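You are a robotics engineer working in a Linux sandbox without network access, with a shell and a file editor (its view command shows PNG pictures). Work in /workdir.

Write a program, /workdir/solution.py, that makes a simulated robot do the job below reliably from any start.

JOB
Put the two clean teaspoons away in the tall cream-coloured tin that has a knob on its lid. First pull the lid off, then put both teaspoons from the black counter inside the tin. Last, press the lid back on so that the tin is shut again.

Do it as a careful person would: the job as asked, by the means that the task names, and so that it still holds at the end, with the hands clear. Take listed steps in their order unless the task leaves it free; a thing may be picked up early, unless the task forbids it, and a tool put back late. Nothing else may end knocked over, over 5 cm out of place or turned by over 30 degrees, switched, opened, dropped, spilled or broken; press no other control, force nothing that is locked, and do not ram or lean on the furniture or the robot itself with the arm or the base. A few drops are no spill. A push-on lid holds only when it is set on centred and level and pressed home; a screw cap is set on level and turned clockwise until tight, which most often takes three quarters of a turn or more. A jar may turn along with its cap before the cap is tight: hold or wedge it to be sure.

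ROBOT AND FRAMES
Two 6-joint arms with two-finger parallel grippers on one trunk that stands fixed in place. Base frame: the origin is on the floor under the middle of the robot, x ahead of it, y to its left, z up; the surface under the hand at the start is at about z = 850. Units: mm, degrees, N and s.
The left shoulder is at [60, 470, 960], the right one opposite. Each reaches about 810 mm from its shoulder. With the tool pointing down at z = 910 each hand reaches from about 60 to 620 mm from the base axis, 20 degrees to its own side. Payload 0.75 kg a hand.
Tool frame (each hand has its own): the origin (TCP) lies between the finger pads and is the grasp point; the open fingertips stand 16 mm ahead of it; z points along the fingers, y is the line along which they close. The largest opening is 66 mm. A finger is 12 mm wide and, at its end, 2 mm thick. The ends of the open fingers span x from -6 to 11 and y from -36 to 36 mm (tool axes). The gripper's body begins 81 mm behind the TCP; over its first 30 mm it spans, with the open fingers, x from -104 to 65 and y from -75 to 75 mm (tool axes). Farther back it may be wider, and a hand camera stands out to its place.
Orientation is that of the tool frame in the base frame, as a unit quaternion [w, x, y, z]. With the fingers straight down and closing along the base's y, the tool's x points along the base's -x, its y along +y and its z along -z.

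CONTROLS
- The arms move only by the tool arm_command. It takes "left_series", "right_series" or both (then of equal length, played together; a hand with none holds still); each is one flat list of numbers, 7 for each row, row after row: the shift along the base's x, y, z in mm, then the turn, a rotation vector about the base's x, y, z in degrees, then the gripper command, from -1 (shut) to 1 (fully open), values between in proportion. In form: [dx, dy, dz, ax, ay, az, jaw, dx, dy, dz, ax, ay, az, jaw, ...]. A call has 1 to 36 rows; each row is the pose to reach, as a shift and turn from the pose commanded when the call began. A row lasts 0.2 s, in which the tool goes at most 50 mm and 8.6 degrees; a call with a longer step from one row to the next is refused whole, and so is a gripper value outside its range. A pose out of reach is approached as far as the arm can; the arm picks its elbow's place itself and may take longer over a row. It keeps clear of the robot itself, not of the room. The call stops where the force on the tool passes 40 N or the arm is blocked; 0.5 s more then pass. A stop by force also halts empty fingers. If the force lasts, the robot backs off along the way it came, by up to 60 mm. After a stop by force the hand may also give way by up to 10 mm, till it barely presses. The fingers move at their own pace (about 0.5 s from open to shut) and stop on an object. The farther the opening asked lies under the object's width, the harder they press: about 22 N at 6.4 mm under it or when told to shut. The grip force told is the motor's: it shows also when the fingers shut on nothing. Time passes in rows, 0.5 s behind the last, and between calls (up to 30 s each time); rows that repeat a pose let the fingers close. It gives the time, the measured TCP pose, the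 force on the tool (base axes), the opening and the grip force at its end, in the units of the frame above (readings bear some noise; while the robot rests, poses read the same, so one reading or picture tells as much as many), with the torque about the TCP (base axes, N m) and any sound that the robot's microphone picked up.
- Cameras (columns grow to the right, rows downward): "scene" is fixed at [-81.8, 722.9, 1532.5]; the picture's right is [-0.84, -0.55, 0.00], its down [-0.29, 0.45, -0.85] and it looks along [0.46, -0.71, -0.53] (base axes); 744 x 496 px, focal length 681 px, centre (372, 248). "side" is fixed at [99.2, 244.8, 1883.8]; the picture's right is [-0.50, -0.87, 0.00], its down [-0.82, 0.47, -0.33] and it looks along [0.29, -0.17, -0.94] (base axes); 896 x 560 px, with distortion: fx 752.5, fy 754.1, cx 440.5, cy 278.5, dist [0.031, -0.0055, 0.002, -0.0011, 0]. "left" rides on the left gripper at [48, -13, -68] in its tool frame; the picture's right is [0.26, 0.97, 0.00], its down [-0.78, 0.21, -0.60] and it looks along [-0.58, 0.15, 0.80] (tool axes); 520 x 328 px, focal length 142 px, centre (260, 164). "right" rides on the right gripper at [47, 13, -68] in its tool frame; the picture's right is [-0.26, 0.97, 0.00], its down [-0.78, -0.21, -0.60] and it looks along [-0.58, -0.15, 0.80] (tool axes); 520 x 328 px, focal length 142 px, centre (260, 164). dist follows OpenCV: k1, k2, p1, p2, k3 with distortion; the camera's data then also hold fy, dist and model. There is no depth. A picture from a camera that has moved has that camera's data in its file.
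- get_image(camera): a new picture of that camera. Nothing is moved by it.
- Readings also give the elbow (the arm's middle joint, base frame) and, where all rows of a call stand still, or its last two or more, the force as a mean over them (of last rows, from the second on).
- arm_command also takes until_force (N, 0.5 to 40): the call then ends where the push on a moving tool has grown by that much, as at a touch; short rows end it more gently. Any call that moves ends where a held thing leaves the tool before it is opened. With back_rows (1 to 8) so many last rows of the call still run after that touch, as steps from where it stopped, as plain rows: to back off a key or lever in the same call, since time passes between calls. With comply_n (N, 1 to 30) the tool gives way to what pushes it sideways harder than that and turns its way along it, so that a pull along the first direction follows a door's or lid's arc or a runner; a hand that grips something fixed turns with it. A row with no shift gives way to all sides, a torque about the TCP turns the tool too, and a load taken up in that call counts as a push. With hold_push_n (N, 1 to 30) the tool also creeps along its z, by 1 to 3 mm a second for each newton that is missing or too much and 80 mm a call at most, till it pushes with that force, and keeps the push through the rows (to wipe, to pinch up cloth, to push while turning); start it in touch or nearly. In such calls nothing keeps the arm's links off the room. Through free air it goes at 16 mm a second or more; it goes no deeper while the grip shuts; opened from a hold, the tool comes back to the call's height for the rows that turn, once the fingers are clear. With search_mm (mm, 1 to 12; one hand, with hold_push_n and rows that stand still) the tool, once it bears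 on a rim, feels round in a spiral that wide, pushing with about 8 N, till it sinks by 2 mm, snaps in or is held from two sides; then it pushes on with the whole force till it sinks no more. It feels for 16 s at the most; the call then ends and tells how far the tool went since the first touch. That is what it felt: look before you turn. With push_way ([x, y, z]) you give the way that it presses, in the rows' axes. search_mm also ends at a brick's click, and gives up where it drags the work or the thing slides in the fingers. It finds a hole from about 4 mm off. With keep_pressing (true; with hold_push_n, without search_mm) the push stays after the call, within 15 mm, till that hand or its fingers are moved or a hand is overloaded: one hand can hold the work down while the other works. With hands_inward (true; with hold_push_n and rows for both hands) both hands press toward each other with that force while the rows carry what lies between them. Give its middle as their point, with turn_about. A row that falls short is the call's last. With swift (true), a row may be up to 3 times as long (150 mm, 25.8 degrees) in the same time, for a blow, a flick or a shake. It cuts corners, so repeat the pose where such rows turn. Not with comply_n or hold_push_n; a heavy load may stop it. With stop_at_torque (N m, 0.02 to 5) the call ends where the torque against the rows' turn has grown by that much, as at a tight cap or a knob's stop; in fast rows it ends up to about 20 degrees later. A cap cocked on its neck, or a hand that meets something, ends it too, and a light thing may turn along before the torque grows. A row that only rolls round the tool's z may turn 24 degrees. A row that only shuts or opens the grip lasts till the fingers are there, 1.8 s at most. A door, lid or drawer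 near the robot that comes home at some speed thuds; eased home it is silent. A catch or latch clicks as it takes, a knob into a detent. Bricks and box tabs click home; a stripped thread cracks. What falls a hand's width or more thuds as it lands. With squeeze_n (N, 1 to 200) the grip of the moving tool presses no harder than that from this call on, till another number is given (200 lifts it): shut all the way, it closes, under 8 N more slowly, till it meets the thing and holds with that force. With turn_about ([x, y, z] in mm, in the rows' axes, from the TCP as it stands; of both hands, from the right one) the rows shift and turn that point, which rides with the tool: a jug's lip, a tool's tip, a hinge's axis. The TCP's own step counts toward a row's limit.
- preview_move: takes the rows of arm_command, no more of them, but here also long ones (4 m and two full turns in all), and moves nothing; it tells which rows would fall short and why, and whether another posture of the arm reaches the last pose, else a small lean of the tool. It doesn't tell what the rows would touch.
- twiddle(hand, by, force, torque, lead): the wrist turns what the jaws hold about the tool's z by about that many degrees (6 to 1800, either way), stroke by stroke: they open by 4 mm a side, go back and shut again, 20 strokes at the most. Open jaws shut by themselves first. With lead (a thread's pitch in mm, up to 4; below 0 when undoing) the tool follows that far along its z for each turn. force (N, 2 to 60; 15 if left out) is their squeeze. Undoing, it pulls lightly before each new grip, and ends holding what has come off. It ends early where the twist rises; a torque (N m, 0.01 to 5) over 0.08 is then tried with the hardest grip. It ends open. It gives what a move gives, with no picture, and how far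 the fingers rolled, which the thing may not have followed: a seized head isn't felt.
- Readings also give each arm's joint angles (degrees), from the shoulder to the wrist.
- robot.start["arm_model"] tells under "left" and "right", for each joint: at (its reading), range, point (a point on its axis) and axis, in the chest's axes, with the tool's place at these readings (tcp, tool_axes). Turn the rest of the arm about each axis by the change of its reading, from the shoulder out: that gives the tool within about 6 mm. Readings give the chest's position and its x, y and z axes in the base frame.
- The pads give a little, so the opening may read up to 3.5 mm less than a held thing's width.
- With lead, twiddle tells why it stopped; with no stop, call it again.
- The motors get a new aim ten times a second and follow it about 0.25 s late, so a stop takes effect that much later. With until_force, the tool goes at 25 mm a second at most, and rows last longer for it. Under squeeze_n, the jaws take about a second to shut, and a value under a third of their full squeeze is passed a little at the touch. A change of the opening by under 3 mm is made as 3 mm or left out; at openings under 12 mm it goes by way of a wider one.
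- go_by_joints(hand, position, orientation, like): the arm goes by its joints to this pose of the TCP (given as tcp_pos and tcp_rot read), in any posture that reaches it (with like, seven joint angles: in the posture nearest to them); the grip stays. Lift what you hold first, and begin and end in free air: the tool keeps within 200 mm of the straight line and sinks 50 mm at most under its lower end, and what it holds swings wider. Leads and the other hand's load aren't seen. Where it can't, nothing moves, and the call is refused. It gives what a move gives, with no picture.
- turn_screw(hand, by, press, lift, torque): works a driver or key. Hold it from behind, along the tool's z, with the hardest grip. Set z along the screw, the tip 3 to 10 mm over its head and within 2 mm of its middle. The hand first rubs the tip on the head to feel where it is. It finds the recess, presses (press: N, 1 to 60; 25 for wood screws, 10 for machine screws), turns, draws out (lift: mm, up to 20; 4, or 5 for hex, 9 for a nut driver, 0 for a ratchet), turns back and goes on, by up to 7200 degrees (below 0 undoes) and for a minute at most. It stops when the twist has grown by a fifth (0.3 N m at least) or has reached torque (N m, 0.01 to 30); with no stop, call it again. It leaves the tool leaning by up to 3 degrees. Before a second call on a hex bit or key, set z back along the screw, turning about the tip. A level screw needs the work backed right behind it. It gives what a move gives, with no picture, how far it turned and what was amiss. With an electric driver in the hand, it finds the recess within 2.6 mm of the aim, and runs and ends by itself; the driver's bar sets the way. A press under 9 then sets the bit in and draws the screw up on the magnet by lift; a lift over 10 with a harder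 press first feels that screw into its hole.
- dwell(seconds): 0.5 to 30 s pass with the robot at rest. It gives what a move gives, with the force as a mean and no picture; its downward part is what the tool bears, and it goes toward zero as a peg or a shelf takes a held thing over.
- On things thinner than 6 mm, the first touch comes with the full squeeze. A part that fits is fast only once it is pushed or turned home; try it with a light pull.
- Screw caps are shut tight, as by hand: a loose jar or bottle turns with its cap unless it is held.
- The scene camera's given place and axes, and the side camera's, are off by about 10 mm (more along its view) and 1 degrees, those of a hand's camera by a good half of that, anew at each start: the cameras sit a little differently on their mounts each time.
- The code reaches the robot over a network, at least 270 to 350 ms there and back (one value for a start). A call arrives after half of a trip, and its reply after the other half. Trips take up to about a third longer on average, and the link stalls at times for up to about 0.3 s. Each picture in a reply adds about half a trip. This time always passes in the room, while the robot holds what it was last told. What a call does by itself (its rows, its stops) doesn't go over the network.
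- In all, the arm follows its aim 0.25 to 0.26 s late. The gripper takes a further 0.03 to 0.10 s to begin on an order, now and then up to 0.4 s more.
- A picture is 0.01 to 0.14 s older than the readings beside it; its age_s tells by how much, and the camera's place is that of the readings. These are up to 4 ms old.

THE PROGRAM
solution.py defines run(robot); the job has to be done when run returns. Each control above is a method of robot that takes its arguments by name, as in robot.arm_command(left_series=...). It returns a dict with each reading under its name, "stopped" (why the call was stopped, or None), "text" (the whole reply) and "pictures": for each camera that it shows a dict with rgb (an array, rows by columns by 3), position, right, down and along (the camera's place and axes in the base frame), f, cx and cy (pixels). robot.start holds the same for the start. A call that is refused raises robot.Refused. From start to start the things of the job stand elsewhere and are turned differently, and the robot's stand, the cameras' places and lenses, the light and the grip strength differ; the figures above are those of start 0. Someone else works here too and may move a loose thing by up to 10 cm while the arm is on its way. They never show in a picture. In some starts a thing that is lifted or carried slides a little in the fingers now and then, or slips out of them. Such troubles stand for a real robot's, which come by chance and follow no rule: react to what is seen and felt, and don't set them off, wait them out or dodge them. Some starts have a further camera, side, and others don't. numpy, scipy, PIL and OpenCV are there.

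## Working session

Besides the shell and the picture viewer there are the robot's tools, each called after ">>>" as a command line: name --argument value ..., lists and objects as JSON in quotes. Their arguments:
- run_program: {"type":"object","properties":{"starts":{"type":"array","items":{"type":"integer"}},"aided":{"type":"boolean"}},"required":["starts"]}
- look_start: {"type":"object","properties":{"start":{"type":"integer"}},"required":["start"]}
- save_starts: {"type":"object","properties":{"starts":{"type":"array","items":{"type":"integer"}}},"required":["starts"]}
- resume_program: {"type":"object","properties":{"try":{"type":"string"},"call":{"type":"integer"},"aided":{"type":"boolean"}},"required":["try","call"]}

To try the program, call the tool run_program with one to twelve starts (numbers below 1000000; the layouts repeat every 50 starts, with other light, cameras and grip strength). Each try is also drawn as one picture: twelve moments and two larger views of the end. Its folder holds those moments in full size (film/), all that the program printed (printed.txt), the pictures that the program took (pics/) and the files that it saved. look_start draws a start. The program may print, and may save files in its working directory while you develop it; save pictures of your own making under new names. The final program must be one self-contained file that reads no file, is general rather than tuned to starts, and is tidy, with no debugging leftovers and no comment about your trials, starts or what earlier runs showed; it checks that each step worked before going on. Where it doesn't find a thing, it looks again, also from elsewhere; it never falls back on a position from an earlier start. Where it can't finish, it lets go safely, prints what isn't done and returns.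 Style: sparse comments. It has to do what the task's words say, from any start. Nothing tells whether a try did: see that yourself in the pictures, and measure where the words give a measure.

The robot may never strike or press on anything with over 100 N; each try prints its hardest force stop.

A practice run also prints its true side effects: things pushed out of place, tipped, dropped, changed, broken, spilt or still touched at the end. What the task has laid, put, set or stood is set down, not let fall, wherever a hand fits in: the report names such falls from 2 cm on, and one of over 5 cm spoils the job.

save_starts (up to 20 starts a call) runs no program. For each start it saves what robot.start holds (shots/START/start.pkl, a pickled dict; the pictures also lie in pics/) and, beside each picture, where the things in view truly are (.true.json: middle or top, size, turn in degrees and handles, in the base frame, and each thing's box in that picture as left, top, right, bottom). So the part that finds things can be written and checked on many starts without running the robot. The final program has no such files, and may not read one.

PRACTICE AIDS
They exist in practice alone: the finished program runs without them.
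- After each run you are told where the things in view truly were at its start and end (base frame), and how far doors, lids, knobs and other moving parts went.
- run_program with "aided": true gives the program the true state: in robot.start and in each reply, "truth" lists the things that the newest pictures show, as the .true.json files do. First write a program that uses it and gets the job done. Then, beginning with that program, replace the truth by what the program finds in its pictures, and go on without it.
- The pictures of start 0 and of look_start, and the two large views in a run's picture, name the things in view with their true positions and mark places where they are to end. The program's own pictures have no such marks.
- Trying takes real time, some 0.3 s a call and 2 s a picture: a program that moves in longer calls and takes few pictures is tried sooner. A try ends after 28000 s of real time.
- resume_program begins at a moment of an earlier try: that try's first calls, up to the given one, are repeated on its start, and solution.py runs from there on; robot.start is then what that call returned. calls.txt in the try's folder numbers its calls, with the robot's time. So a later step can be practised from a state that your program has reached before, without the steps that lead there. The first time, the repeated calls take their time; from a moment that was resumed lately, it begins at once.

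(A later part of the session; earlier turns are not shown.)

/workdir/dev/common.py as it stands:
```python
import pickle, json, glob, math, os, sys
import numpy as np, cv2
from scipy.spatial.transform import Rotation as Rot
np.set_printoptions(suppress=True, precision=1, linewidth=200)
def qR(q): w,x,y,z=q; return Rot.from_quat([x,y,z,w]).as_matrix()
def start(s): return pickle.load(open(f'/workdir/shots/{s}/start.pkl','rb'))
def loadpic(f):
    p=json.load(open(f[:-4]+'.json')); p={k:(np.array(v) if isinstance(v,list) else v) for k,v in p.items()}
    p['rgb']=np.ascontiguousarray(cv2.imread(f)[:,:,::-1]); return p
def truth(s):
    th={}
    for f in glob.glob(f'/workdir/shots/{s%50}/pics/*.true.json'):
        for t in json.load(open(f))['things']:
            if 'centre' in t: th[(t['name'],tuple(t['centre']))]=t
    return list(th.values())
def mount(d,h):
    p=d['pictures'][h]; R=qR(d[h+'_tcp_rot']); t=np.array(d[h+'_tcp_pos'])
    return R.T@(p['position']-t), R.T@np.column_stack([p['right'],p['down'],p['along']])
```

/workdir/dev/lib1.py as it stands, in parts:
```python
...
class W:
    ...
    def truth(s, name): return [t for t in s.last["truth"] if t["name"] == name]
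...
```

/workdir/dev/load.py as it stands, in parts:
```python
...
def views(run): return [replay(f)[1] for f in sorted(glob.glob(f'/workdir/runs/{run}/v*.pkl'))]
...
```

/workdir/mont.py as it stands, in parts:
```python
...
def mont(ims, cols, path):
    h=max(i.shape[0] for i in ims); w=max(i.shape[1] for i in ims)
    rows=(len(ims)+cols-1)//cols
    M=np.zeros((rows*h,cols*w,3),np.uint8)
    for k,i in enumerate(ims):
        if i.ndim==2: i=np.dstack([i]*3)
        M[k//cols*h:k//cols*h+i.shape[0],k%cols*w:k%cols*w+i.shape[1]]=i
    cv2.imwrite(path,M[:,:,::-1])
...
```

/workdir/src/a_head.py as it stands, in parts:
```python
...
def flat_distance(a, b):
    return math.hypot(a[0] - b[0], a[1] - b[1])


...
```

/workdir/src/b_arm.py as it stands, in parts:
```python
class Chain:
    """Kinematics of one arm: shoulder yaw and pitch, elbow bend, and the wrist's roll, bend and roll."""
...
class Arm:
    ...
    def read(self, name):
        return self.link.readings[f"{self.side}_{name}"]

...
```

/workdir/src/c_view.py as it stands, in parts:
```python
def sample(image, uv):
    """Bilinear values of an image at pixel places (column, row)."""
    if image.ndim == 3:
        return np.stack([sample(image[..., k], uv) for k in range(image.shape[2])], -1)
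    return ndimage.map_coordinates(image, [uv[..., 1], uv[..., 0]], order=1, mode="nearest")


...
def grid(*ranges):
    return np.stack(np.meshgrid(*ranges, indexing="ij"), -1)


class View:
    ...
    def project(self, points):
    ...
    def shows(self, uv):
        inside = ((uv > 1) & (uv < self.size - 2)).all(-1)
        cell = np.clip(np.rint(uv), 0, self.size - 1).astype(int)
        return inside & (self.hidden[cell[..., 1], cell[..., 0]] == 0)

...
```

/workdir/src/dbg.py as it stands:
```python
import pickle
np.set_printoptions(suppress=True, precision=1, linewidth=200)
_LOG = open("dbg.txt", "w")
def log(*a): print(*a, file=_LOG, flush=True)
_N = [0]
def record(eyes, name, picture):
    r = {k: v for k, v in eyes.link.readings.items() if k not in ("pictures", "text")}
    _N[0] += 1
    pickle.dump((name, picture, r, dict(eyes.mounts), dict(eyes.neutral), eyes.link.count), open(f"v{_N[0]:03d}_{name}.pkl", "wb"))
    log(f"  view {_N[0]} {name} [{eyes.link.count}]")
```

```bash
cd /workdir; cat src/c_view.py src/d_eye.py; cat dev/load.py dev/h.py dev/e15.py
```

```text
def sample(image, uv):
    """Bilinear values of an image at pixel places (column, row)."""
    if image.ndim == 3:
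        return np.stack([sample(image[..., k], uv) for k in range(image.shape[2])], -1)
    return ndimage.map_coordinates(image, [uv[..., 1], uv[..., 0]], order=1, mode="nearest")


def ramp(value, low, high):
    return np.clip((value - low) / (high - low), 0.0, 1.0)


def grid(*ranges):
    return np.stack(np.meshgrid(*ranges, indexing="ij"), -1)


class View:
    """A picture with its camera, and colours told relative to the black counter."""

    def __init__(self, picture, pose=None):
        given = np.array(picture["position"], float), np.column_stack([picture[k] for k in ("right", "down", "along")])
        self.position, self.axes = pose or given
        self.focal = np.array([picture["f"], picture.get("fy", picture["f"])], float)
        self.centre = np.array([picture["cx"], picture["cy"]], float) - 0.5
        self.dist = picture.get("dist")
        self.rgb = cv2.GaussianBlur(np.asarray(picture["rgb"], np.float32), (0, 0), 0.6) + 4.0
        self.size = np.array(self.rgb.shape[1::-1])
        self.hidden = np.zeros(self.rgb.shape[:2], np.uint8)

    def project(self, points):
        local = (points - self.position) @ self.axes
        xy = local[..., :2] / np.maximum(local[..., 2:], 1.0)
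        if self.dist is not None:
            k1, k2, p1, p2, k3 = self.dist
            x, y = xy[..., 0], xy[..., 1]
            r2 = np.minimum(x * x + y * y, 1.5)
            gain = 1 + r2 * (k1 + r2 * (k2 + r2 * k3))
            xy = np.stack([x * gain + 2 * p1 * x * y + p2 * (r2 + 2 * x * x),
                           y * gain + 2 * p2 * x * y + p1 * (r2 + 2 * y * y)], -1)
        return self.centre + self.focal * xy

    def ground(self, uv, height):
        """Where the rays through pixels meet a level plane; far away for those that miss it."""
        xy = (uv - self.centre) / self.focal
        rays = np.concatenate([xy, np.ones_like(xy[..., :1])], -1) @ self.axes.T
        return self.position + rays * (height - self.position[2]) / np.minimum(rays[..., 2:], -1e-3)

    def shows(self, uv):
        inside = ((uv > 1) & (uv < self.size - 2)).all(-1)
        cell = np.clip(np.rint(uv), 0, self.size - 1).astype(int)
        return inside & (self.hidden[cell[..., 1], cell[..., 0]] == 0)

    def paint(self, mask, points, value=1):
        """Fills the outline of a convex set of points, cut off just ahead of the camera."""
        depth = (points - self.position) @ self.axes[:, 2] - 3.0
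        ahead, behind = points[depth > 0], points[depth <= 0]
        if len(ahead):
            part = depth[depth > 0][:, None] / (depth[depth > 0][:, None] - depth[depth <= 0])
            cuts = ahead[:, None] + part[..., None] * (behind - ahead[:, None])
            uv = np.clip(self.project(np.vstack([ahead, cuts.reshape(-1, 3)])), -3e4, 3e4)
            cv2.fillConvexPoly(mask, cv2.convexHull(np.rint(uv).astype(np.int32)), value)

    def balance(self, fallback=None):
        """Takes the counter's colour as the neutral dark; then maps brightness and hues."""
        uv = grid(np.arange(3.0, self.size[0], 6), np.arange(3.0, self.size[1], 6)).reshape(-1, 2)
        spots = self.ground(uv, COUNTER)
        uv = uv[self.shows(uv) & (np.abs(spots[:, 0] - 590) < 220) & (np.abs(spots[:, 1]) < 650)]
        self.neutral = fallback
        if len(uv) > 200 or fallback is None:
            colours = sample(self.rgb, uv) if len(uv) else self.rgb.reshape(-1, 3)
            level = colours.mean(1)
            self.neutral = np.median(colours[level <= 1.7 * np.percentile(level, 15)], axis=0)
        relative = cv2.GaussianBlur(self.rgb, (0, 0), 0.7) / self.neutral
        self.bright = (self.rgb / self.neutral).mean(2)
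        self.warm = np.log(relative[..., 0] / relative[..., 2])
        self.green = 0.5 * np.log(relative[..., 1] ** 2 / (relative[..., 0] * relative[..., 2]))
        self.maps = {
            "cream": ramp(self.bright, 1.35, 2.0) * ramp(self.warm, 0.03, 0.1) * ramp(self.warm, 0.5, 0.36),
            "wood": ramp(self.warm, 0.3, 0.55) * ramp(self.bright, 0.5, 0.8),
        }
        return self


def revolve(profile, lift=0.0):
    """Points of a convex body of revolution from (radius, height) pairs."""
    angles = np.radians(np.arange(0, 360, 5.0))
    return np.vstack([np.column_stack([r * np.cos(angles), r * np.sin(angles), np.full(len(angles), z + lift)])
                      for r, z in profile])


BODY = [(48.0, 0.0), (51.5, 2.0), (53.0, 6.0), (53.0, TIN_HEIGHT)]
CAP = [(56.0, 0.0), (55.3, 14.0), (54.0, 17.0), (51.0, 19.5), (45.0, 22.0), (35.0, 24.0), (20.0, 25.5), (5.0, 26.0)]
STEM = [(4.5, 27.0), (4.5, 34.0)]
KNOB = [(5.0, 34.0), (9.0, 36.5), (10.0, 39.0), (9.0, 42.0), (5.0, 44.0)]


def lid_parts(lift=0.0):
    return [("cream", revolve(CAP, lift)), ("wood", revolve(STEM, lift)), ("wood", revolve(KNOB, lift))]


# Shapes are lists of coloured convex parts, later ones in front. A tin's origin is the middle of its rim.
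LID = lid_parts()
SHUT_TIN = [("cream", revolve(BODY, -TIN_HEIGHT))] + lid_parts(LID_SHUT - RIM)
OPEN_TIN = [("cream", revolve(BODY, -TIN_HEIGHT)), ("dark", revolve([(TIN_RADIUS - 1.0, 0.0)]))]


class Round:
    """Pose of a body of revolution, fitted to its outline in a view."""

    def __init__(self, shape, origin, axis=UP):
        self.shape, self.origin, self.axis = shape, np.array(origin, float), unit(np.array(axis, float))
        self.match, self.support = 0.0, 0

    def frame(self):
        first = unit(np.cross([0.0, 1.0, 0.0], self.axis))
        return np.column_stack([first, np.cross(self.axis, first), self.axis])

    def parts(self):
        frame = self.frame()
        return [(colour, self.origin + points @ frame.T) for colour, points in self.shape]

    def outline(self, view):
        """Visible borders of the coloured parts: their points, outward normals and colours."""
        borders, hulls = [], []
        for colour, points in self.parts():
            points = points[(points - view.position) @ view.axes[:, 2] > 8.0]
            if len(points) < 3:
                continue
            uv = view.project(points)
            order = cv2.convexHull(uv.astype(np.float32), returnPoints=False).ravel()
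            edges = uv[np.roll(order, -1)] - uv[order]
            lengths = np.linalg.norm(edges, axis=1) + 1e-9
            normals = edges[:, ::-1] * [1.0, -1.0] / lengths[:, None]
            ends = np.cumsum(lengths)
            stations = np.arange(0.0, ends[-1], max(2.0, ends[-1] / 160))
            edge = np.searchsorted(ends, stations)
            depth = (points - view.position) @ view.axes[:, 2]
            a, b = order[edge], np.roll(order, -1)[edge]
            part = 1 - (ends[edge] - stations) / lengths[edge]
            part = part * depth[a] / (part * depth[a] + (1 - part) * depth[b])
            borders.append((points[a] + part[:, None] * (points[b] - points[a]), normals[edge]))
            hulls.append((colour, normals, (normals * uv[order]).sum(1)))
        if not borders:
            return np.zeros((0, 3)), np.zeros((0, 2)), np.zeros(0, str)
        points, normals = (np.vstack(column) for column in zip(*borders))
        uv = view.project(points)
        sides = []
        for offset in (-0.3, 0.3, -3.0):
            colours = np.full(len(uv), "", "U5")
            for colour, hull_normals, limits in hulls:
                colours[((uv + offset * normals) @ hull_normals.T <= limits).all(1)] = colour
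            sides.append(colours)
        inner, outer, deep = sides
        mouth = (inner == "dark") & (outer == "cream")
        normals = np.where(mouth[:, None], -normals, normals)
        colours = np.where(mouth, outer, inner)
        wide = np.where(mouth, self._covered(hulls[0], uv - 4.0 * normals), deep != "dark")
        keep = (inner != outer) & (colours != "dark") & wide & view.shows(uv + 2 * normals) & view.shows(uv - 2 * normals)
        return points[keep], normals[keep], colours[keep]

    @staticmethod
    def _covered(hull, uv):
        return (uv @ hull[1].T <= hull[2]).all(1)

    @staticmethod
    def _edges(view, uv, normals, colours, reach):
        """Offset along each normal to where its colour ends, and how plain that step is."""
        step = max(0.25, reach / 12)
        half = max(4, int(0.5 * reach / step))
        offsets = np.arange(-reach / step - half, reach / step + half + 0.5) * step
        places = uv[:, None] + normals[:, None] * offsets[:, None]
        values = np.zeros(places.shape[:2])
        for colour, image in view.maps.items():
            values[colours == colour] = sample(image, places[colours == colour])
        total = np.cumsum(values, axis=1)
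        middle = offsets[half:-half] + step / 2
        fall = (2 * total[:, half:-half] - total[:, :-2 * half] - total[:, 2 * half:]) / half
        fall = fall * view.shows(places[:, half:-half] + normals[:, None] * half * step / 2)
        strength = fall.max(1)
        if reach <= 3:
            rgb = sample(view.rgb, places)
            fall = np.linalg.norm(rgb[:, :-2 * half] - rgb[:, 2 * half:], axis=2) * (fall > 0.15 * strength[:, None])
            middle = middle - step / 2
        weight = np.maximum(fall - 0.8 * fall.max(1, keepdims=True), 0) + 1e-9
        return (weight * middle).sum(1) / weight.sum(1), strength

    def fit(self, view, slack, rise=12.0, lean=4.0):
        """Refines the pose, thought good to slack sideways, rise in height and lean in degrees."""
        origin, frame = self.origin.copy(), self.frame()
        prior = np.diag(1.0 / np.array([slack, slack, rise, lean, lean]) ** 2)
        state = np.zeros(5)
        first = min(36.0, 1.5 * slack * view.focal[0] / max(np.linalg.norm(origin - view.position) - 30, 50.0))
        for reach in np.maximum(first * np.array([1, 1, 0.7, 0.5, 0.35, 0.2, 0, 0, 0]), [4] * 6 + [2.5] * 3):
            points, normals, colours = self.outline(view)
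            self.match, self.support = 0.0, len(points)
            if len(points) < 12:
                break
            uv = view.project(points)
            offsets, strength = self._edges(view, uv, normals, colours, reach)
            nudges = [*np.eye(3), *(math.radians(1) * np.cross(frame[:, k], points - self.origin) for k in (0, 1))]
            jacobian = np.column_stack([((view.project(points + 0.1 * d) - uv) * normals).sum(1) * 10 for d in nudges])
            change, spread = np.zeros(5), max(0.6, reach / 4)
            for _ in range(6):
                weights = ramp(strength, 0.1, 0.4) / (1 + ((offsets - jacobian @ change) / spread) ** 2) / (4 * spread ** 2)
                normal = jacobian.T @ (jacobian * weights[:, None]) + prior
                change = np.linalg.solve(normal, jacobian.T @ (weights * offsets) - prior @ state)
            state += change
            self.origin, self.axis = origin + state[:3], turn(frame[:, :2] @ state[3:]) @ frame[:, 2]
            self.match = float(np.mean((strength > 0.15) & (np.abs(offsets - jacobian @ change) < 1.3)))
            self.residual = (offsets - jacobian @ change, strength, points, normals, colours)  #D
        return self

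    def cover(self, view):
        """The share of the cream surface that the view shows, and how much of that is cream there."""
        mask = np.zeros_like(view.hidden)
        for colour, points in self.parts():
            view.paint(mask, points, int(colour == "cream"))
        seen = (mask > 0) & (view.hidden == 0)
        if not seen.any():
            return 0.0, 0.0
        whole = view.project(np.vstack([points for _, points in self.parts()]))
        return float(view.shows(whole).mean()), float(view.maps["cream"][seen].mean())

    def fits(self, view):
        return self.match > 0.55 and self.support > 40 and self.cover(view)[1] > 0.45


def find_round(view, shape, height):
    """The best fit of a shape, standing with its origin at that height, to the view's cream patches."""
    mask = cv2.morphologyEx(((view.maps["cream"] > 0.4) & (view.hidden == 0)).astype(np.uint8), cv2.MORPH_OPEN,
                            np.ones((3, 3), np.uint8))
    _, _, stats, centres = cv2.connectedComponentsWithStats(mask)
    middle = height + shape[0][1][:, 2].min() / 2 + shape[0][1][:, 2].max() / 2
    best = None
    for area, centre in zip(stats[1:, cv2.CC_STAT_AREA], view.ground(centres[1:], middle)):
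        area = area * (((centre - view.position) @ view.axes[:, 2]) / view.focal[0]) ** 2
        if 300 < centre[0] < 850 and abs(centre[1]) < 700 and 1500 < area < 60000:
            found = Round(shape, at_height(centre, height)).fit(view, 40.0)
            found = Round(shape, at_height(view.ground(view.project(found.origin), height), height)).fit(view, 15.0)
            if found.fits(view) and found.cover(view)[0] > 0.5 and abs(found.origin[2] - height) < 45:
                if best is None or found.match * found.support > best.match * best.support:
                    best = found
    return best


def box(xs, ys, zs):
    return grid(xs, ys, zs).reshape(-1, 3).astype(float)


def finger_hull(opening, side):
    points = np.vstack([box([-2, 9], [-0.5, 2.5], [16.5]), box([-12, 15], [1.5, 15], [-10]),
                        box([-23, 22], [4, 45], [-42]), box([-36, 27], [6, 52], [-81])])
    return (points + [0.0, opening / 2, 0.0]) * [1.0, side, 1.0]


# Convex blocks of the hand behind its fingers, in the tool frame.
HAND_BLOCKS = [box([-42, 42], [-75, 75], [-81, -118]), box([30, 65], [-30, 30], [-66, -105]),
               box([-108, -40], [-28, 28], [-96, -160]), box([-45, 45], [-45, 45], [-118, -235])]
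BALL = unit(np.delete(box(*[[-1, 0, 1]] * 3), 13, axis=0))


def finger_edges(opening):
    """Points on the fingers' edges as the hand's camera sees them, and each edge's direction."""
    points, directions = [], []
    for side in (1.0, -1.0):
        def place(*p):
            return (np.array(p) + [0.0, opening / 2, 0.0]) * [1.0, side, 1.0]

        outer, front, back = place(8.15, 1.69, 16.0), place(8.22, 0.25, 16.0), place(-1.32, 0.06, 15.47)
        for start, end, parts in ((outer + [4.62, 9.68 * side, -22.0], outer, np.linspace(0.0, 0.9, 10)),
                                  (front, back, np.linspace(0.25, 0.75, 4)),
                                  (back, back + [-16.2, 4.5 * side, -45.0], np.linspace(0.06, 1.0, 14))):
            points.append(start + parts[:, None] * (end - start))
            directions.append(np.tile(side * unit(end - start), (len(parts), 1)))
    return np.vstack(points), np.vstack(directions)


class Eyes:
    """Takes pictures; knows where the hands' cameras really sit and what the robot hides."""

    def __init__(self, link, arms):
        self.link, self.arms = link, arms
        pictures = link.readings["pictures"]
        self.fixed = [name for name in ("scene", "side") if name in pictures]
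        self.neutral, self.mounts = {}, {}
        for arm in arms:
            view = View(pictures[arm.side])
            self.mounts[arm.side] = arm.axes.T @ (view.position - arm.p), arm.axes.T @ view.axes

    def picture(self, name):
        return self.link.call("get_image", camera=name)["pictures"][name]

    def look(self, name, picture=None):
        picture = picture or self.picture(name)
        record(self, name, picture)  #D
        pose = None
        for arm in self.arms:
            if arm.side == name:
                pose = arm.p + arm.axes @ self.mounts[name][0], arm.axes @ self.mounts[name][1]
        view = View(picture, pose)
        for arm in self.arms:
            parts = [finger_hull(arm.width, side) for side in (1, -1)]
            if arm.side != name:
                parts = [part + 14.0 * np.sign(part - part.mean(0)) for part in parts + HAND_BLOCKS]
            for part in parts:
                view.paint(view.hidden, arm.p + part @ arm.axes.T)
            if arm.side != name:
                joints = [arm.shoulder - 110 * UP, arm.shoulder, *arm.chain.links(arm.p, arm.axes)]
                for ends in zip(joints, joints[1:]):
                    view.paint(view.hidden, np.vstack([end + 62 * BALL for end in ends]))
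        view.hidden = cv2.dilate(view.hidden, np.ones((3, 3), np.uint8))
        view.balance(self.neutral.get(name))
        self.neutral[name] = view.neutral
        return view

    def calibrate(self, arm):
        """Fits the camera's mount to the edges of the fingers, seen against the wall at three openings."""
        shots = []
        for opening in (23.0, 43.0, MAX_OPENING):
            arm.grip(opening)
            picture = self.picture(arm.side)
            view = View(picture)
            shots.append((view, view.rgb.max(2), *finger_edges(arm.width)))
        position, axes = self.mounts[arm.side]

        def mount(state):
            return position + axes @ state[:3], axes @ turn(state[3:])

        def edges(shot, state):
            view, _, points, directions = shot
            view.position, view.axes = mount(state)
            uv = view.project(points)
            along = unit(view.project(points + 0.1 * directions) - uv)
            return uv, along[:, ::-1] * [-1.0, 1.0]

        def contrast(state):
            total = 0.0
            for shot in shots[::2]:
                uv, normals = edges(shot, state)
                total += np.clip(sample(shot[1], uv + 3 * normals) - sample(shot[1], uv - 3 * normals), -40, 40).mean()
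            return total

        shifts = grid(np.arange(-14.0, 15, 2), np.arange(-14.0, 15, 2), np.arange(-24.0, 25, 3), [0], [0], [0])
        state = max(shifts.reshape(-1, 6), key=contrast)
        prior = np.diag(0.25 / np.array([8.0, 8.0, 16.0, 0.9, 0.9, 0.9]) ** 2)
        for reach in (8, 6, 5, 4, 3, 2, 2):
            rows, offsets, plain = [], [], []
            for shot in shots:
                uv, normals = edges(shot, state)
                steps = np.arange(-reach - 1, reach + 1.01, 0.25)
                values = sample(shot[1], uv[:, None] + normals[:, None] * steps[:, None])
                rise = values[:, 8:] - values[:, :-8]
                weight = np.maximum(rise - 0.7 * rise.max(1, keepdims=True), 0) + 1e-9
                offsets.append(weight @ steps[4:-4] / weight.sum(1))
                plain.append(rise.max(1) > 20)
                rows.append(np.column_stack([((edges(shot, state + 0.01 * e)[0] - uv) * normals).sum(1) * 100
                                             for e in np.eye(6)]))
            rows, offsets, plain = np.vstack(rows), np.concatenate(offsets), np.concatenate(plain)
            change = np.zeros(6)
            for _ in range(5):
                weights = plain / (1 + ((offsets - rows @ change) / (reach / 6)) ** 2)
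                change = np.linalg.solve(rows.T @ (rows * weights[:, None]) + prior,
                                         rows.T @ (weights * offsets) - prior @ state)
            state = state + change
        match = np.mean(plain & (np.abs(offsets - rows @ change) < 0.7))
        log("calibrate", arm.side, state, round(match, 2))  #D
        if match > 0.55:
            self.mounts[arm.side] = mount(state)
        return match > 0.55


import os, sys, glob, json, pickle
_cwd=os.getcwd(); os.chdir('/workdir/tmp')
for _f in sorted(glob.glob('/workdir/src/[a-z]_*.py')):
    exec(compile(open(_f).read(),_f,'exec'),globals())
    if _f.endswith('a_head.py'): exec(open('/workdir/src/dbg.py').read(),globals())
os.chdir(_cwd)
sys.path[:0]=['/workdir','/workdir/dev']
from common import start, loadpic, truth, qR
from mont import mont
def draw(view, pts, col=(255,0,0), im=None, k=1, g=0.7):
    if im is None: im=cv2.resize((255*np.clip((view.rgb-4)/255,0,1)**g).astype(np.uint8),None,fx=k,fy=k,interpolation=cv2.INTER_CUBIC)
    if len(pts):
        for p in (view.project(pts)+.5)*k-.5:
            if np.abs(p).max()<5000: cv2.circle(im,(int(round(p[0])),int(round(p[1]))),0 if k<2 else 1,col,-1)
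    return im
def replay(f):
    """Eyes, View for a recorded picture."""
    name, picture, r, mounts, neutral, count = pickle.load(open(f,'rb'))
    class Rb: start=dict(r, pictures={'left':picture,'right':picture})
    L=Link(Rb); arms=[Arm(L,s) for s in('left','right')]; E=Eyes(L,arms); E.mounts=mounts; E.neutral=neutral
    global record; record=lambda *a:None
    v=E.look(name,picture); v.name=name; v.truth=r.get('truth'); v.file=f
    return E,v
def views(run): return [replay(f)[1] for f in sorted(glob.glob(f'/workdir/runs/{run}/v*.pkl'))]
def masked(v,k=1):
    im=draw(v,[],k=1); c,_=cv2.findContours(v.hidden,cv2.RETR_LIST,cv2.CHAIN_APPROX_SIMPLE); cv2.drawContours(im,c,-1,(0,255,255),1); return cv2.resize(im,None,fx=k,fy=k,interpolation=cv2.INTER_AREA)
def tr(L, name, cam="side"):
    r = L.call("get_image", camera=cam)
    return [t for t in r["truth"] if t["name"] == name]
def show(L, cam="side"):
    r = L.call("get_image", camera=cam)
    log("     ", [(t["name"][:5], t["centre"], t["yaw"], t["tilt"], t["foot_top_z"]) for t in r["truth"] if t["name"] in ("teaspoon", "lid", "tea canister")])
def jmove(a, p, R):
    q0, q1 = a.q, a.chain.inverse(p, R); n = max(2, math.ceil(np.abs(q1-q0).max()/4))
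    a.follow([q0+(q1-q0)*k/n for k in range(1, n+1)]); a.report("jmove", p)
def run(robot):
    L = Link(robot); arms = [Arm(L, s) for s in ("left", "right")]; E = Eyes(L, arms)
    for a, s in zip(arms, (1, -1)):
        a.sync(); jmove(a, a.shoulder+heading(-18*s)*440+200*UP, tool_axes(-18*s, 55)); E.calibrate(a)
        jmove(a, a.shoulder+heading(0)*380+150*UP, tool_axes(0, 15))
    for a, s in zip(arms, (1, -1)):
        E.look(a.side)
        for az, r, tilt in ((-45, 400, 0), (-45, 450, 24), (-20, 500, 15)):
            jmove(a, a.shoulder+heading(az*s)*r+140*UP, tool_axes(az*s, tilt)); E.look(a.side)
        jmove(a, a.shoulder+heading(20*s)*330+150*UP, tool_axes(20*s, 15))
    for n in E.fixed: E.look(n)
```

View /workdir/start0/pics/000_scene.png

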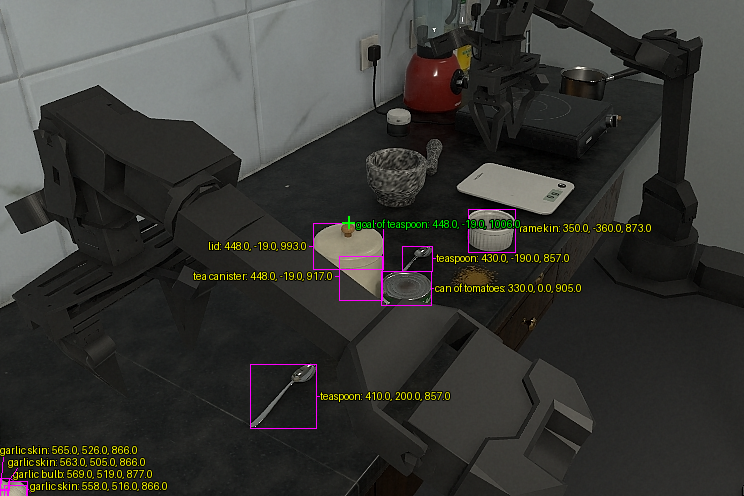

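View /workdir/start0/pics/000_side.png

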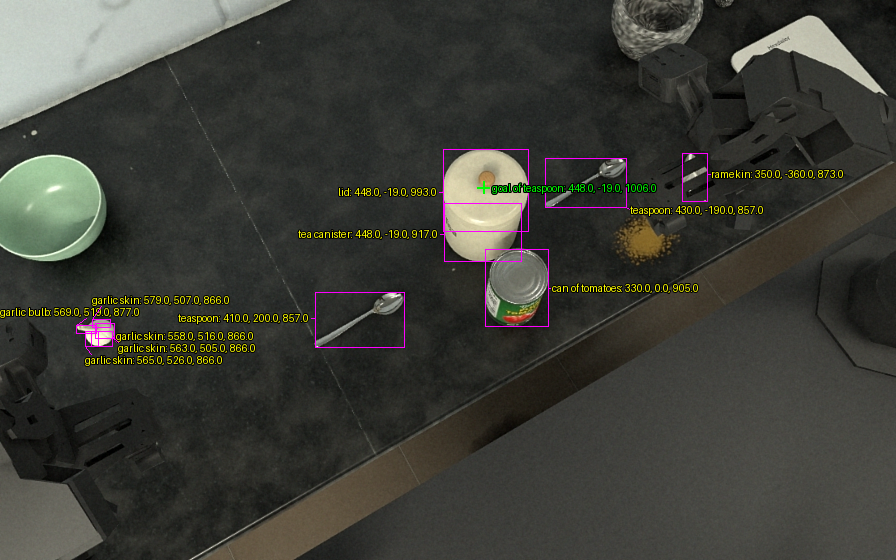

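```bash
cd /workdir; cat dev/common.py mont.py show.py; ls shots | head -60 | tr '\n' ' '; ls shots/0 shots/0/pics; cat shots/0/pics/*scene*.true.json | head -c 3500; ls runs | tail -30 | tr '\n' ' '
```

```text
import pickle, json, glob, math, os, sys
import numpy as np, cv2
from scipy.spatial.transform import Rotation as Rot
np.set_printoptions(suppress=True, precision=1, linewidth=200)
def qR(q): w,x,y,z=q; return Rot.from_quat([x,y,z,w]).as_matrix()
def start(s): return pickle.load(open(f'/workdir/shots/{s}/start.pkl','rb'))
def loadpic(f):
    p=json.load(open(f[:-4]+'.json')); p={k:(np.array(v) if isinstance(v,list) else v) for k,v in p.items()}
    p['rgb']=np.ascontiguousarray(cv2.imread(f)[:,:,::-1]); return p
def truth(s):
    th={}
    for f in glob.glob(f'/workdir/shots/{s%50}/pics/*.true.json'):
        for t in json.load(open(f))['things']:
            if 'centre' in t: th[(t['name'],tuple(t['centre']))]=t
    return list(th.values())
def mount(d,h):
    p=d['pictures'][h]; R=qR(d[h+'_tcp_rot']); t=np.array(d[h+'_tcp_pos'])
    return R.T@(p['position']-t), R.T@np.column_stack([p['right'],p['down'],p['along']])
import pickle, sys, numpy as np, cv2
def mont(ims, cols, path):
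    h=max(i.shape[0] for i in ims); w=max(i.shape[1] for i in ims)
    rows=(len(ims)+cols-1)//cols
    M=np.zeros((rows*h,cols*w,3),np.uint8)
    for k,i in enumerate(ims):
        if i.ndim==2: i=np.dstack([i]*3)
        M[k//cols*h:k//cols*h+i.shape[0],k%cols*w:k%cols*w+i.shape[1]]=i
    cv2.imwrite(path,M[:,:,::-1])
if __name__=='__main__':
    cam=sys.argv[1]; ss=[int(a) for a in sys.argv[3:]]; sc=float(sys.argv[2])
    ims=[]
    for s in ss:
        d=pickle.load(open(f'shots/{s}/start.pkl','rb'))
        i=cv2.resize(d['pictures'][cam]['rgb'],None,fx=sc,fy=sc,interpolation=cv2.INTER_AREA)
        cv2.putText(i,str(s),(5,20),0,0.7,(255,255,0),2); ims.append(i)
    mont(ims,3,f'tmp/m_{cam}.png')
import sys, cv2, glob, os, numpy as np
from mont import mont
# usage: show.py run cols scale pattern...
run=sys.argv[1]; cols=int(sys.argv[2]); sc=float(sys.argv[3]); ims=[]
d=glob.glob(f'runs/{run}*')[0]
for p in sys.argv[4:]:
    for f in sorted(glob.glob(f'{d}/pics/{p}*.png')+glob.glob(f'{d}/{p}*.png')):
        i=cv2.imread(f)[:,:,::-1]
        g=float(os.environ.get('G',1))
        if g!=1: i=(255*(i/255.)**g).astype(np.uint8)
        i=np.ascontiguousarray(cv2.resize(i,None,fx=sc,fy=sc,interpolation=cv2.INTER_CUBIC if sc>1 else cv2.INTER_AREA))
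        cv2.putText(i,os.path.basename(f)[:-4],(5,18),0,0.55,(255,255,0),1); ims.append(i)
mont(ims,cols,'tmp/s.png')
0 1 10 11 12 13 14 15 16 17 18 19 2 20 21 22 23 24 25 26 27 28 29 3 30 31 32 33 34 35 36 37 38 39 4 40 41 42 43 44 45 46 47 48 49 5 6 7 8 9 shots/0:
pics
start.pkl

shots/0/pics:
000_left.json
000_left.png
000_left.true.json
000_right.json
000_right.png
000_right.true.json
000_scene.json
000_scene.png
000_scene.true.json
000_side.json
000_side.png
000_side.true.json
{"time_s": 0.0, "things": [{"name": "tea canister", "centre": [448.0, -19.0, 917.0], "size": [106.0, 106.0, 135.0], "yaw": -178.0, "tilt": 0, "foot_top_z": [850.0, 985.0], "box": [339, 256, 382, 300]}, {"name": "teaspoon", "centre": [410.0, 200.0, 857.0], "size": [140.0, 29.0, 14.0], "yaw": -90.0, "tilt": 0, "foot_top_z": [850.0, 864.0], "handles": [[410.0, 219.0, 857.0]], "box": [250, 364, 316, 428]}, {"name": "teaspoon", "centre": [430.0, -190.0, 857.0], "size": [140.0, 29.0, 14.0], "yaw": -90.0, "tilt": 0, "foot_top_z": [850.0, 864.0], "handles": [[430.0, -171.0, 857.0]], "box": [402, 246, 432, 271]}, {"name": "lid", "centre": [448.0, -19.0, 993.0], "size": [112.0, 112.0, 44.0], "yaw": -178.0, "tilt": 0, "foot_top_z": [971.0, 1015.0], "handles": [[448.0, -19.0, 1010.0]], "box": [313, 223, 383, 269]}, {"name": "can of tomatoes", "centre": [330.0, 0.0, 905.0], "size": [75.0, 75.0, 110.0], "yaw": -90.0, "tilt": 0, "foot_top_z": [850.0, 960.0], "box": [381, 271, 431, 305]}, {"name": "garlic bulb", "centre": [569.0, 519.0, 877.0], "size": [18.0, 13.0, 54.0], "yaw": -90.0, "tilt": 0, "foot_top_z": [850.0, 904.0], "box": [0, 478, 9, 490]}, {"name": "ramekin", "centre": [350.0, -360.0, 873.0], "size": [90.0, 88.0, 46.0], "yaw": -90.0, "tilt": 0, "foot_top_z": [850.0, 896.0], "box": [468, 209, 515,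 252]}, {"name": "garlic skin", "centre": [558.0, 516.0, 866.0], "size": [21.0, 15.0, 27.0], "yaw": -90.0, "tilt": 0, "foot_top_z": [852.0, 879.0], "box": [4, 485, 26, 496]}, {"name": "garlic skin", "centre": [563.0, 505.0, 866.0], "size": [16.0, 20.0, 27.0], "yaw": -90.0, "tilt": 0, "foot_top_z": [852.0, 879.0], "box": [8, 481, 27, 496]}, {"name": "garlic skin", "centre": [565.0, 526.0, 866.0], "size": [16.0, 22.0, 27.0], "yaw": -90.0, "tilt": 0, "foot_top_z": [852.0, 879.0], "box": [0, 489, 7, 496]}, {"name": "garlic skin", "centre": [579.0, 507.0, 866.0], "size": [17.0, 17.0, 27.0], "yaw": -90.0, "tilt": 0, "foot_top_z": [852.0, 879.0]}]}009_start0 009_start12 009_start17 009_start2 009_start25 009_start33 009_start4 009_start9 010_start1 011_start1 012_start5 013_start5 014_start1 015_start1 016_start1 016_start26 016_start7 017_start1 017_start26 017_start7 018_start1 018_start12 019_start1 019_start12 020_start0 020_start17 020_start25 020_start33 020_start41 020_start9 
```

```bash
cd /workdir; cat > tmp/lay.py <<'E'
exec(open('/workdir/dev/load.py').read())
for s in range(50):
    d=start(s); T=truth(s)
    sh=[Chain(d['arm_model'][h],np.array(d['chest position'])).shoulder for h in('left','right')]
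    tin=[t for t in T if t['name']=='tea canister'][0]['centre']
    sp=sorted([t for t in T if t['name']=='teaspoon'],key=lambda t:-t['centre'][1])
    print(s,'sh',sh[0].round(),sh[1].round(),'tin',tin[:2],'D',[int(flat_distance(a,tin)) for a in sh],'sp',[(t['centre'][:2],t['yaw']) for t in sp], 'side' in d['pictures'], d['pictures']['scene']['position'].round())
E
python3 tmp/lay.py | sed 's/\.0//g; s/ \+/ /g'
```

```text
0 sh [ 60. 470. 960.] [ 60. -470. 960.] tin [448, -19] D [624, 594] sp [([410, 200], -90), ([430, -190], -90)] True [ -82. 723. 1532.]
1 sh [ 60. 470. 960.] [ 60. -470. 960.] tin [569, -12] D [700, 684] sp [([410, 150], -90), ([430, -240], -90)] True [ 467. 425. 1644.]
2 sh [ 60. 470. 960.] [ 60. -470. 960.] tin [550, 32] D [657, 701] sp [([410, 350], -90), ([430, -40], -90)] True [ 277. -612. 1729.]
3 sh [ 60. 470. 960.] [ 60. -470. 960.] tin [527, 36] D [637, 688] sp [([460, 200], -90), ([480, -190], -90)] True [ 575. 625. 1474.]
4 sh [ 60. 470. 960.] [ 60. -470. 960.] tin [637, 126] D [671, 829] sp [([510, 200], -90), ([530, -190], -90)] True [ 890. 278. 1664.]
5 sh [ 60. 470. 960.] [ 60. -470. 960.] tin [616, 98] D [669, 794] sp [([410, 250], -90), ([430, -140], -90)] True [ 306. -463. 1602.]
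6 sh [ 60. 470. 960.] [ 60. -470. 960.] tin [556, -28] D [702, 664] sp [([410, 150], -90), ([430, -240], -90)] True [ 657. 500. 1495.]
7 sh [ 60. 470. 960.] [ 60. -470. 960.] tin [552, 19] D [667, 693] sp [([410, 250], -90), ([430, -140], -90)] True [ 714. 556. 1523.]
8 sh [ 60. 470. 960.] [ 60. -470. 960.] tin [571, 22] D [679, 709] sp [([410, 150], -90), ([430, -240], -90)] True [ 727. -304. 1669.]
9 sh [ 60. 470. 960.] [ 60. -470. 960.] tin [594, 109] D [644, 787] sp [([460, 200], -90), ([480, -190], -90)] True [ 824. 722. 1715.]
10 sh [ 60. 470. 960.] [ 60. -470. 960.] tin [639, -112] D [820, 680] sp [([460, 200], -90), ([480, -190], -90)] True [ 862. 460. 1814.]
11 sh [ 60. 470. 960.] [ 60. -470. 960.] tin [585, -50] D [738, 672] sp [([410, 150], -90), ([430, -240], -90)] True [ 716. 407. 1556.]
12 sh [ 60. 470. 960.] [ 60. -470. 960.] tin [606, -121] D [804, 647] sp [([460, 200], -90), ([480, -190], -90)] True [ 644. -518. 1577.]
13 sh [ 60. 470. 960.] [ 60. -470. 960.] tin [629, 118] D [669, 818] sp [([460, 200], -90), ([480, -190], -90)] True [ 405. -413. 1760.]
14 sh [ 60. 470. 960.] [ 60. -470. 960.] tin [495, -83] D [703, 582] sp [([410, 150], -90), ([430, -240], -90)] True [ 751. -483. 1572.]
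15 sh [ 60. 470. 960.] [ 60. -470. 960.] tin [564, 19] D [676, 702] sp [([410, 250], -90), ([430, -140], -90)] True [ 678. -411. 1564.]
16 sh [ 60. 470. 960.] [ 60. -470. 960.] tin [584, 79] D [653, 758] sp [([460, 200], -90), ([480, -190], -90)] True [ 612. -509. 1579.]
17 sh [ 60. 470. 960.] [ 60. -470. 960.] tin [645, 152] D [665, 853] sp [([460, 250], -90), ([480, -140], -90)] True [ 535. 1003. 1607.]
18 sh [ 60. 470. 960.] [ 60. -470. 960.] tin [502, 58] D [604, 688] sp [([460, 250], -90), ([480, -140], -90)] True [ 664. -328. 1659.]
19 sh [ 60. 470. 960.] [ 60. -470. 960.] tin [481, 72] D [579, 686] sp [([410, 250], -90), ([430, -140], -90)] True [ 794. 201. 1730.]
20 sh [ 60. 470. 960.] [ 60. -470. 960.] tin [574, 12] D [688, 704] sp [([410, 250], -90), ([430, -140], -90)] True [ 809. 100. 1667.]
21 sh [ 60. 470. 960.] [ 60. -470. 960.] tin [571, -12] D [702, 686] sp [([410, 250], -90), ([430, -140], -90)] True [ 87. -508. 1752.]
22 sh [ 60. 470. 960.] [ 60. -470. 960.] tin [552, 24] D [663, 697] sp [([460, 200], -90), ([480, -190], -90)] True [ 753. 466. 1545.]
23 sh [ 60. 470. 960.] [ 60. -470. 960.] tin [600, 23] D [701, 731] sp [([410, 250], -90), ([430, -140], -90)] True [ 583. -339. 1667.]
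24 sh [ 60. 470. 960.] [ 60. -470. 960.] tin [625, -69] D [780, 692] sp [([460, 150], -90), ([480, -240], -90)] True [ 838. 393. 1740.]
25 sh [ 60. 470. 960.] [ 60. -470. 960.] tin [570, -145] D [798, 604] sp [([460, 200], -90), ([480, -190], -90)] True [ 734. -303. 1714.]
26 sh [ 60. 470. 960.] [ 60. -470. 960.] tin [521, -50] D [694, 623] sp [([410, 200], -90), ([430, -190], -90)] True [ 577. 660. 1650.]
27 sh [ 60. 470. 960.] [ 60. -470. 960.] tin [566, -4] D [693, 688] sp [([410, 150], -90), ([430, -240], -90)] True [ 757. -745. 1822.]
28 sh [ 60. 470. 960.] [ 60. -470. 960.] tin [459, -70] D [671, 564] sp [([410, 150], -90), ([430, -240], -90)] True [ 779. -41. 1674.]
29 sh [ 60. 470. 960.] [ 60. -470. 960.] tin [620, -77] D [782, 684] sp [([410, 150], -90), ([430, -240], -90)] True [ 819. 693. 1480.]
30 sh [ 60. 470. 960.] [ 60. -470. 960.] tin [554, -59] D [723, 642] sp [([410, 150], -90), ([430, -240], -90)] True [ 682. -406. 1696.]
31 sh [ 60. 470. 960.] [ 60. -470. 960.] tin [588, 57] D [670, 745] sp [([460, 200], -90), ([480, -190], -90)] True [ 700. -472. 1570.]
32 sh [ 60. 470. 960.] [ 60. -470. 960.] tin [578, -51] D [734, 666] sp [([410, 150], -90), ([430, -240], -90)] True [ 557. 570. 1461.]
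33 sh [ 60. 470. 960.] [ 60. -470. 960.] tin [657, -155] D [864, 674] sp [([510, 150], -90), ([530, -240], -90)] True [ 509. 845. 1465.]
34 sh [ 60. 470. 960.] [ 60. -470. 960.] tin [548, 0] D [677, 677] sp [([410, 150], -90), ([430, -240], -90)] True [ 624. 546. 1456.]
35 sh [ 60. 470. 960.] [ 60. -470. 960.] tin [583, 43] D [675, 732] sp [([410, 150], -90), ([430, -240], -90)] True [ 722. -479. 1568.]
36 sh [ 60. 470. 960.] [ 60. -470. 960.] tin [574, -26] D [714, 679] sp [([410, 150], -90), ([430, -240], -90)] True [ 813. 574. 1610.]
37 sh [ 60. 470. 960.] [ 60. -470. 960.] tin [579, 7] D [695, 704] sp [([410, 250], -90), ([430, -140], -90)] True [ 577. -407. 1620.]
38 sh [ 60. 470. 960.] [ 60. -470. 960.] tin [603, 49] D [687, 751] sp [([410, 250], -90), ([430, -140], -90)] True [ 669. -756. 1506.]
39 sh [ 60. 470. 960.] [ 60. -470. 960.] tin [541, 86] D [615, 735] sp [([410, 250], -90), ([430, -140], -90)] True [ 675. -496. 1474.]
40 sh [ 60. 470. 960.] [ 60. -470. 960.] tin [622, 68] D [690, 778] sp [([410, 250], -90), ([430, -140], -90)] True [ 547. -758. 1558.]
41 sh [ 60. 470. 960.] [ 60. -470. 960.] tin [531, 83] D [609, 726] sp [([410, 150], -90), ([430, -240], -90)] True [ 607. 366. 1644.]
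42 sh [ 60. 470. 960.] [ 60. -470. 960.] tin [562, -16] D [698, 676] sp [([460, 200], -90), ([480, -190], -90)] True [ 415. 604. 1538.]
43 sh [ 60. 470. 960.] [ 60. -470. 960.] tin [574, -95] D [763, 636] sp [([460, 200], -90), ([480, -190], -90)] True [ 728. 532. 1705.]
44 sh [ 60. 470. 960.] [ 60. -470. 960.] tin [627, -76] D [787, 690] sp [([460, 150], -90), ([480, -240], -90)] True [ 646. -404. 1735.]
45 sh [ 60. 470. 960.] [ 60. -470. 960.] tin [563, 28] D [669, 707] sp [([410, 150], -90), ([430, -240], -90)] True [ 747. 717. 1500.]
46 sh [ 60. 470. 960.] [ 60. -470. 960.] tin [594, -68] D [757, 668] sp [([410, 150], -90), ([430, -240], -90)] True [ 629. 408. 1605.]
47 sh [ 60. 470. 960.] [ 60. -470. 960.] tin [569, 126] D [614, 783] sp [([410, 250], -90), ([430, -140], -90)] True [ 491. -929. 1913.]
48 sh [ 60. 470. 960.] [ 60. -470. 960.] tin [546, -35] D [700, 652] sp [([410, 250], -90), ([430, -140], -90)] True [ 765. -421. 1485.]
49 sh [ 60. 470. 960.] [ 60. -470. 960.] tin [607, 68] D [678, 767] sp [([460, 150], -90), ([480, -240], -90)] True [ 747. 499. 1466.]
```

```bash
cd /workdir; cat dev/e13.py | head -120; echo ------; cat dev/e12.py | head -120; ls runs/020_start0 runs/017_start1 runs/017_start1/pics
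```

```text
def watch(b, tin, swing, dist=230, z=1100):
    az = b.azimuth(tin)+swing; R = tool_axes(az, 30)
    return at_height(tin, z)-heading(az)*dist-R@[48, 0, -68], R
def run(robot):
    L = Link(robot); A = {s: Arm(L, s) for s in ("left", "right")}
    T = robot.start["truth"]; out = open("res.txt", "w")
    tin = np.array([t for t in T if t["name"] == "tea canister"][0]["centre"])
    for a in A.values():
        a.sync(); jmove(a, a.shoulder+[330, 0, 150], tool_axes(0, 20))
    a, b = sorted(A.values(), key=lambda a: flat_distance(a.shoulder, tin)); sg = 1 if b.side == "right" else -1
    def st():
        r = L.call("get_image", camera=b.side)["truth"]
        t = [x for x in r if x["name"] == "tea canister"][0]; l = [x for x in r if x["name"] == "lid"][0]
        return np.array(t["centre"]), np.array(l["centre"]), t["tilt"], l["tilt"]
    jmove(b, *watch(b, tin, 25*sg)); st(); jmove(b, *watch(b, tin, -10*sg)); st()
    k = at_height(tin, 1011); az = a.azimuth(k); R = tool_axes(az, 48); g = k - R@[3, 0, 2]
    R0 = tool_axes(az, 25); jmove(a, at_height(tin, 1130)-heading(az)*200-R0@[48, 0, -68], R0); L.call("get_image", camera=a.side)
    jmove(a, g-70*R[:, 2]+10*UP, R); L.call("get_image", camera=a.side); a.move(g-35*R[:, 2], R); L.call("get_image", camera=a.side); a.settle(g, R); L.call("get_image", camera=a.side)
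    a.grip(0); L.call("get_image", camera=a.side); home, R = a.p, a.axes; t0 = st(); print("home", home, t0, file=out)
    a.move(home+30*UP, R, step=6, free=False); L.call("get_image", camera=a.side); print("lifted", a.p, st(), file=out)
    u, n = heading(az), heading(az+90)
    for du, dn in ((0, 0), (2, 0), (-2, 0), (0, 2), (0, -2), (4, 0), (-4, 0), (0, 4), (0, -4), (3, 3), (0, 0)):
        t = st(); base = at_height(home+t[0]-t0[0]+du*u+dn*n, home[2])
        a.move(base+28*UP, R); a.settle(base+20*UP, R, .8, 4); t1 = st(); p1 = a.p
        a.move(base+13*UP, R, 3, free=False); p2 = a.p; a.move(base+7*UP, R, 3, free=False); t2 = st(); p3 = a.p
        f = lambda v: np.array([v@u, v@n, v[2]])
        print((du, dn), "hover err", f(p1-base-20*UP), "true", f(t1[1]-t1[0]-76*UP), t1[3], "| at13", f(p2-base-13*UP), "| at7", f(p3-base-7*UP), "true", f(t2[1]-t2[0]-76*UP), t2[2:], "tin", f(t2[0]-t[0])[:2], L.sounds[-1:], file=out, flush=True); L.sounds.clear()
        a.move(base+28*UP, R, 6, free=False)
    for r, dz, azz in ((0, 30, 20), (0, 30, 35), (-60, 30, 35), (-60, -60, 35), (-60, -110, 35), (0, -110, 35)):
        z2 = az+azz*sg; R2 = turn(azz*sg*UP)@R; p = at_height(a.shoulder+heading(z2)*(flat_distance(a.shoulder, home)+r), home[2]+dz)
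        a.move(p, R2); l = tr(L, "lid", a.side)[0]
        print("carry", a.p, a.q, "lid in tool", a.axes.T@(np.array(l["centre"])-a.p), l["tilt"], file=out, flush=True)
    print("home lid in tool", R.T@(t0[1]-home), file=out, flush=True)
------
def run(robot):
    L = Link(robot); a = Arm(L, "left"); a.sync()
    out = open("res.txt", "w"); rng = np.random.default_rng(int(abs(a.p[0])*10))
    home = np.array(max([t for t in robot.start["truth"] if t["name"] == "teaspoon"], key=lambda t: t["centre"][1])["centre"])
    jmove(a, at_height(home, 1000)+[0, 60, 0], tool_axes(90, 0)); a.opening = 28; bias = 0.
    combos = [(d, s) for d in (28, 40, 55) for s in (200, 7, 12)]*2; rng.shuffle(combos)
    def spoon():
        ts = [t for t in tr(L, "teaspoon", "left") if flat_distance(t["centre"], home) < 200]
        return ts[0] if ts else None
    t = spoon()
    for d, sq in combos:
        if t is None: break
        sp = np.array(t["centre"]); u = heading(t["yaw"]); n = heading(t["yaw"]+90)
        R = tool_axes(t["yaw"]+180, 0); g = at_height(sp, 850)-(70-d)*u-R@FINGERTIP-bias*n
        if not a.chain.reaches(g+60*UP, R): break
        a.move(g+15*UP, R); a.move(g+5*UP, R); a.move(g-3.5*UP, R, 4, free=False); p = a.p; a.send([a.chain.forward(a.q-a.lag.mean(0)*[1, 0, 0, 1, 1, 1]-a.lag[0]*[0, .8, .8, 0, 0, 0])]*2); a.report('relax'); p2 = a.p
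        a.grip(0, squeeze_n=sq); w0 = a.width
        if sq == 7: a.grip(0, squeeze_n=200)
        w1 = a.width
        a.move(g+25*UP, R, 8); t1 = spoon()
        if t1 is not None and a.width > 1:
            shift = (np.array(t1["centre"])-(70-d)*heading(t1["yaw"])-(sp-(70-d)*u))@n
            bias += .7*shift
        else: shift = np.nan
        print(f"d={d} sq={sq} tilt0={t['tilt']} z={p[2]:.1f},{p2[2]:.1f} w={w0},{w1},{a.width} shift={shift:.1f} ->", t1 and (t1["centre"], t1["yaw"]-t["yaw"], t1["tilt"]), file=out, flush=True)
        g2 = at_height(home, 850)+[0, 70-d, 0]-R@FINGERTIP; R = tool_axes(90, 0)
        a.move(g2+25*UP, R); a.move(g2+1*UP, R, 6, free=False); a.grip(28); a.move(g2+70*UP, R); t = spoon()
runs/017_start1:
calls.txt
dbg.txt
film
film.png
pics
printed.txt
res.txt
solution.py

runs/017_start1/pics:
000_left.json
000_left.png
000_right.json
000_right.png
000_scene.json
000_scene.png
000_side.json
000_side.png
004_left.json
004_left.png
012_left.json
012_left.png
019_left.json
019_left.png
029_left.json
029_left.png
035_left.json
035_left.png
044_left.json
044_left.png
050_left.json
050_left.png
059_left.json
059_left.png
065_left.json
065_left.png
074_left.json
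074_left.png
080_left.json
080_left.png
090_left.json
090_left.png
096_left.json
096_left.png
104_left.json
104_left.png
111_left.json
111_left.png
119_left.json
119_left.png
125_left.json
125_left.png
133_left.json
133_left.png
139_left.json
139_left.png
147_left.json
147_left.png
152_left.json
152_left.png
160_left.json
160_left.png
166_left.json
166_left.png
174_left.json
174_left.png
180_left.json
180_left.png
189_left.json
189_left.png
194_left.json
194_left.png
203_left.json
203_left.png
208_left.json
208_left.png
217_left.json
217_left.png
223_left.json
223_left.png
230_left.json
230_left.png
236_left.json
236_left.png
244_left.json
244_left.png
249_left.json
249_left.png
258_left.json
258_left.png
263_left.json
263_left.png

runs/020_start0:
calls.txt
dbg.txt
film
film.png
pics
printed.txt
solution.py
v001_left.pkl
v002_left.pkl
v003_left.pkl
v004_left.pkl
v005_right.pkl
v006_right.pkl
v007_right.pkl
v008_right.pkl
v009_scene.pkl
v010_side.pkl
```

```bash
cd /workdir; cat > tmp/r1.py <<'E'
exec(open('/workdir/dev/load.py').read())
ims=[]
for s in (0,9,17,25,33,41):
    V=views(f'020_start{s}'); T=[t for t in truth(s) if t['name']=='teaspoon']; T.sort(key=lambda t:-t['centre'][1])
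    for t,idx in zip(T,((0,1,2,8,9),(4,5,6,8,9))):
        c=np.array(t['centre'])
        for i in idx:
            v=V[i]
            P=grid(c[0]+np.arange(50,-50,-1.2),c[1]+np.arange(95,-95,-1.2),[856.])[:,:,0]
            uv=v.project(P); im=sample(v.rgb/v.neutral,uv); im=np.clip(np.log(im)*80+70,0,255).astype(np.uint8); im[~v.shows(uv)]=(0,60,90)
            ims.append(np.ascontiguousarray(im))
mont(ims,10,'/workdir/tmp/s.png')
E
python3 tmp/r1.py
```

```text
(no output)
```

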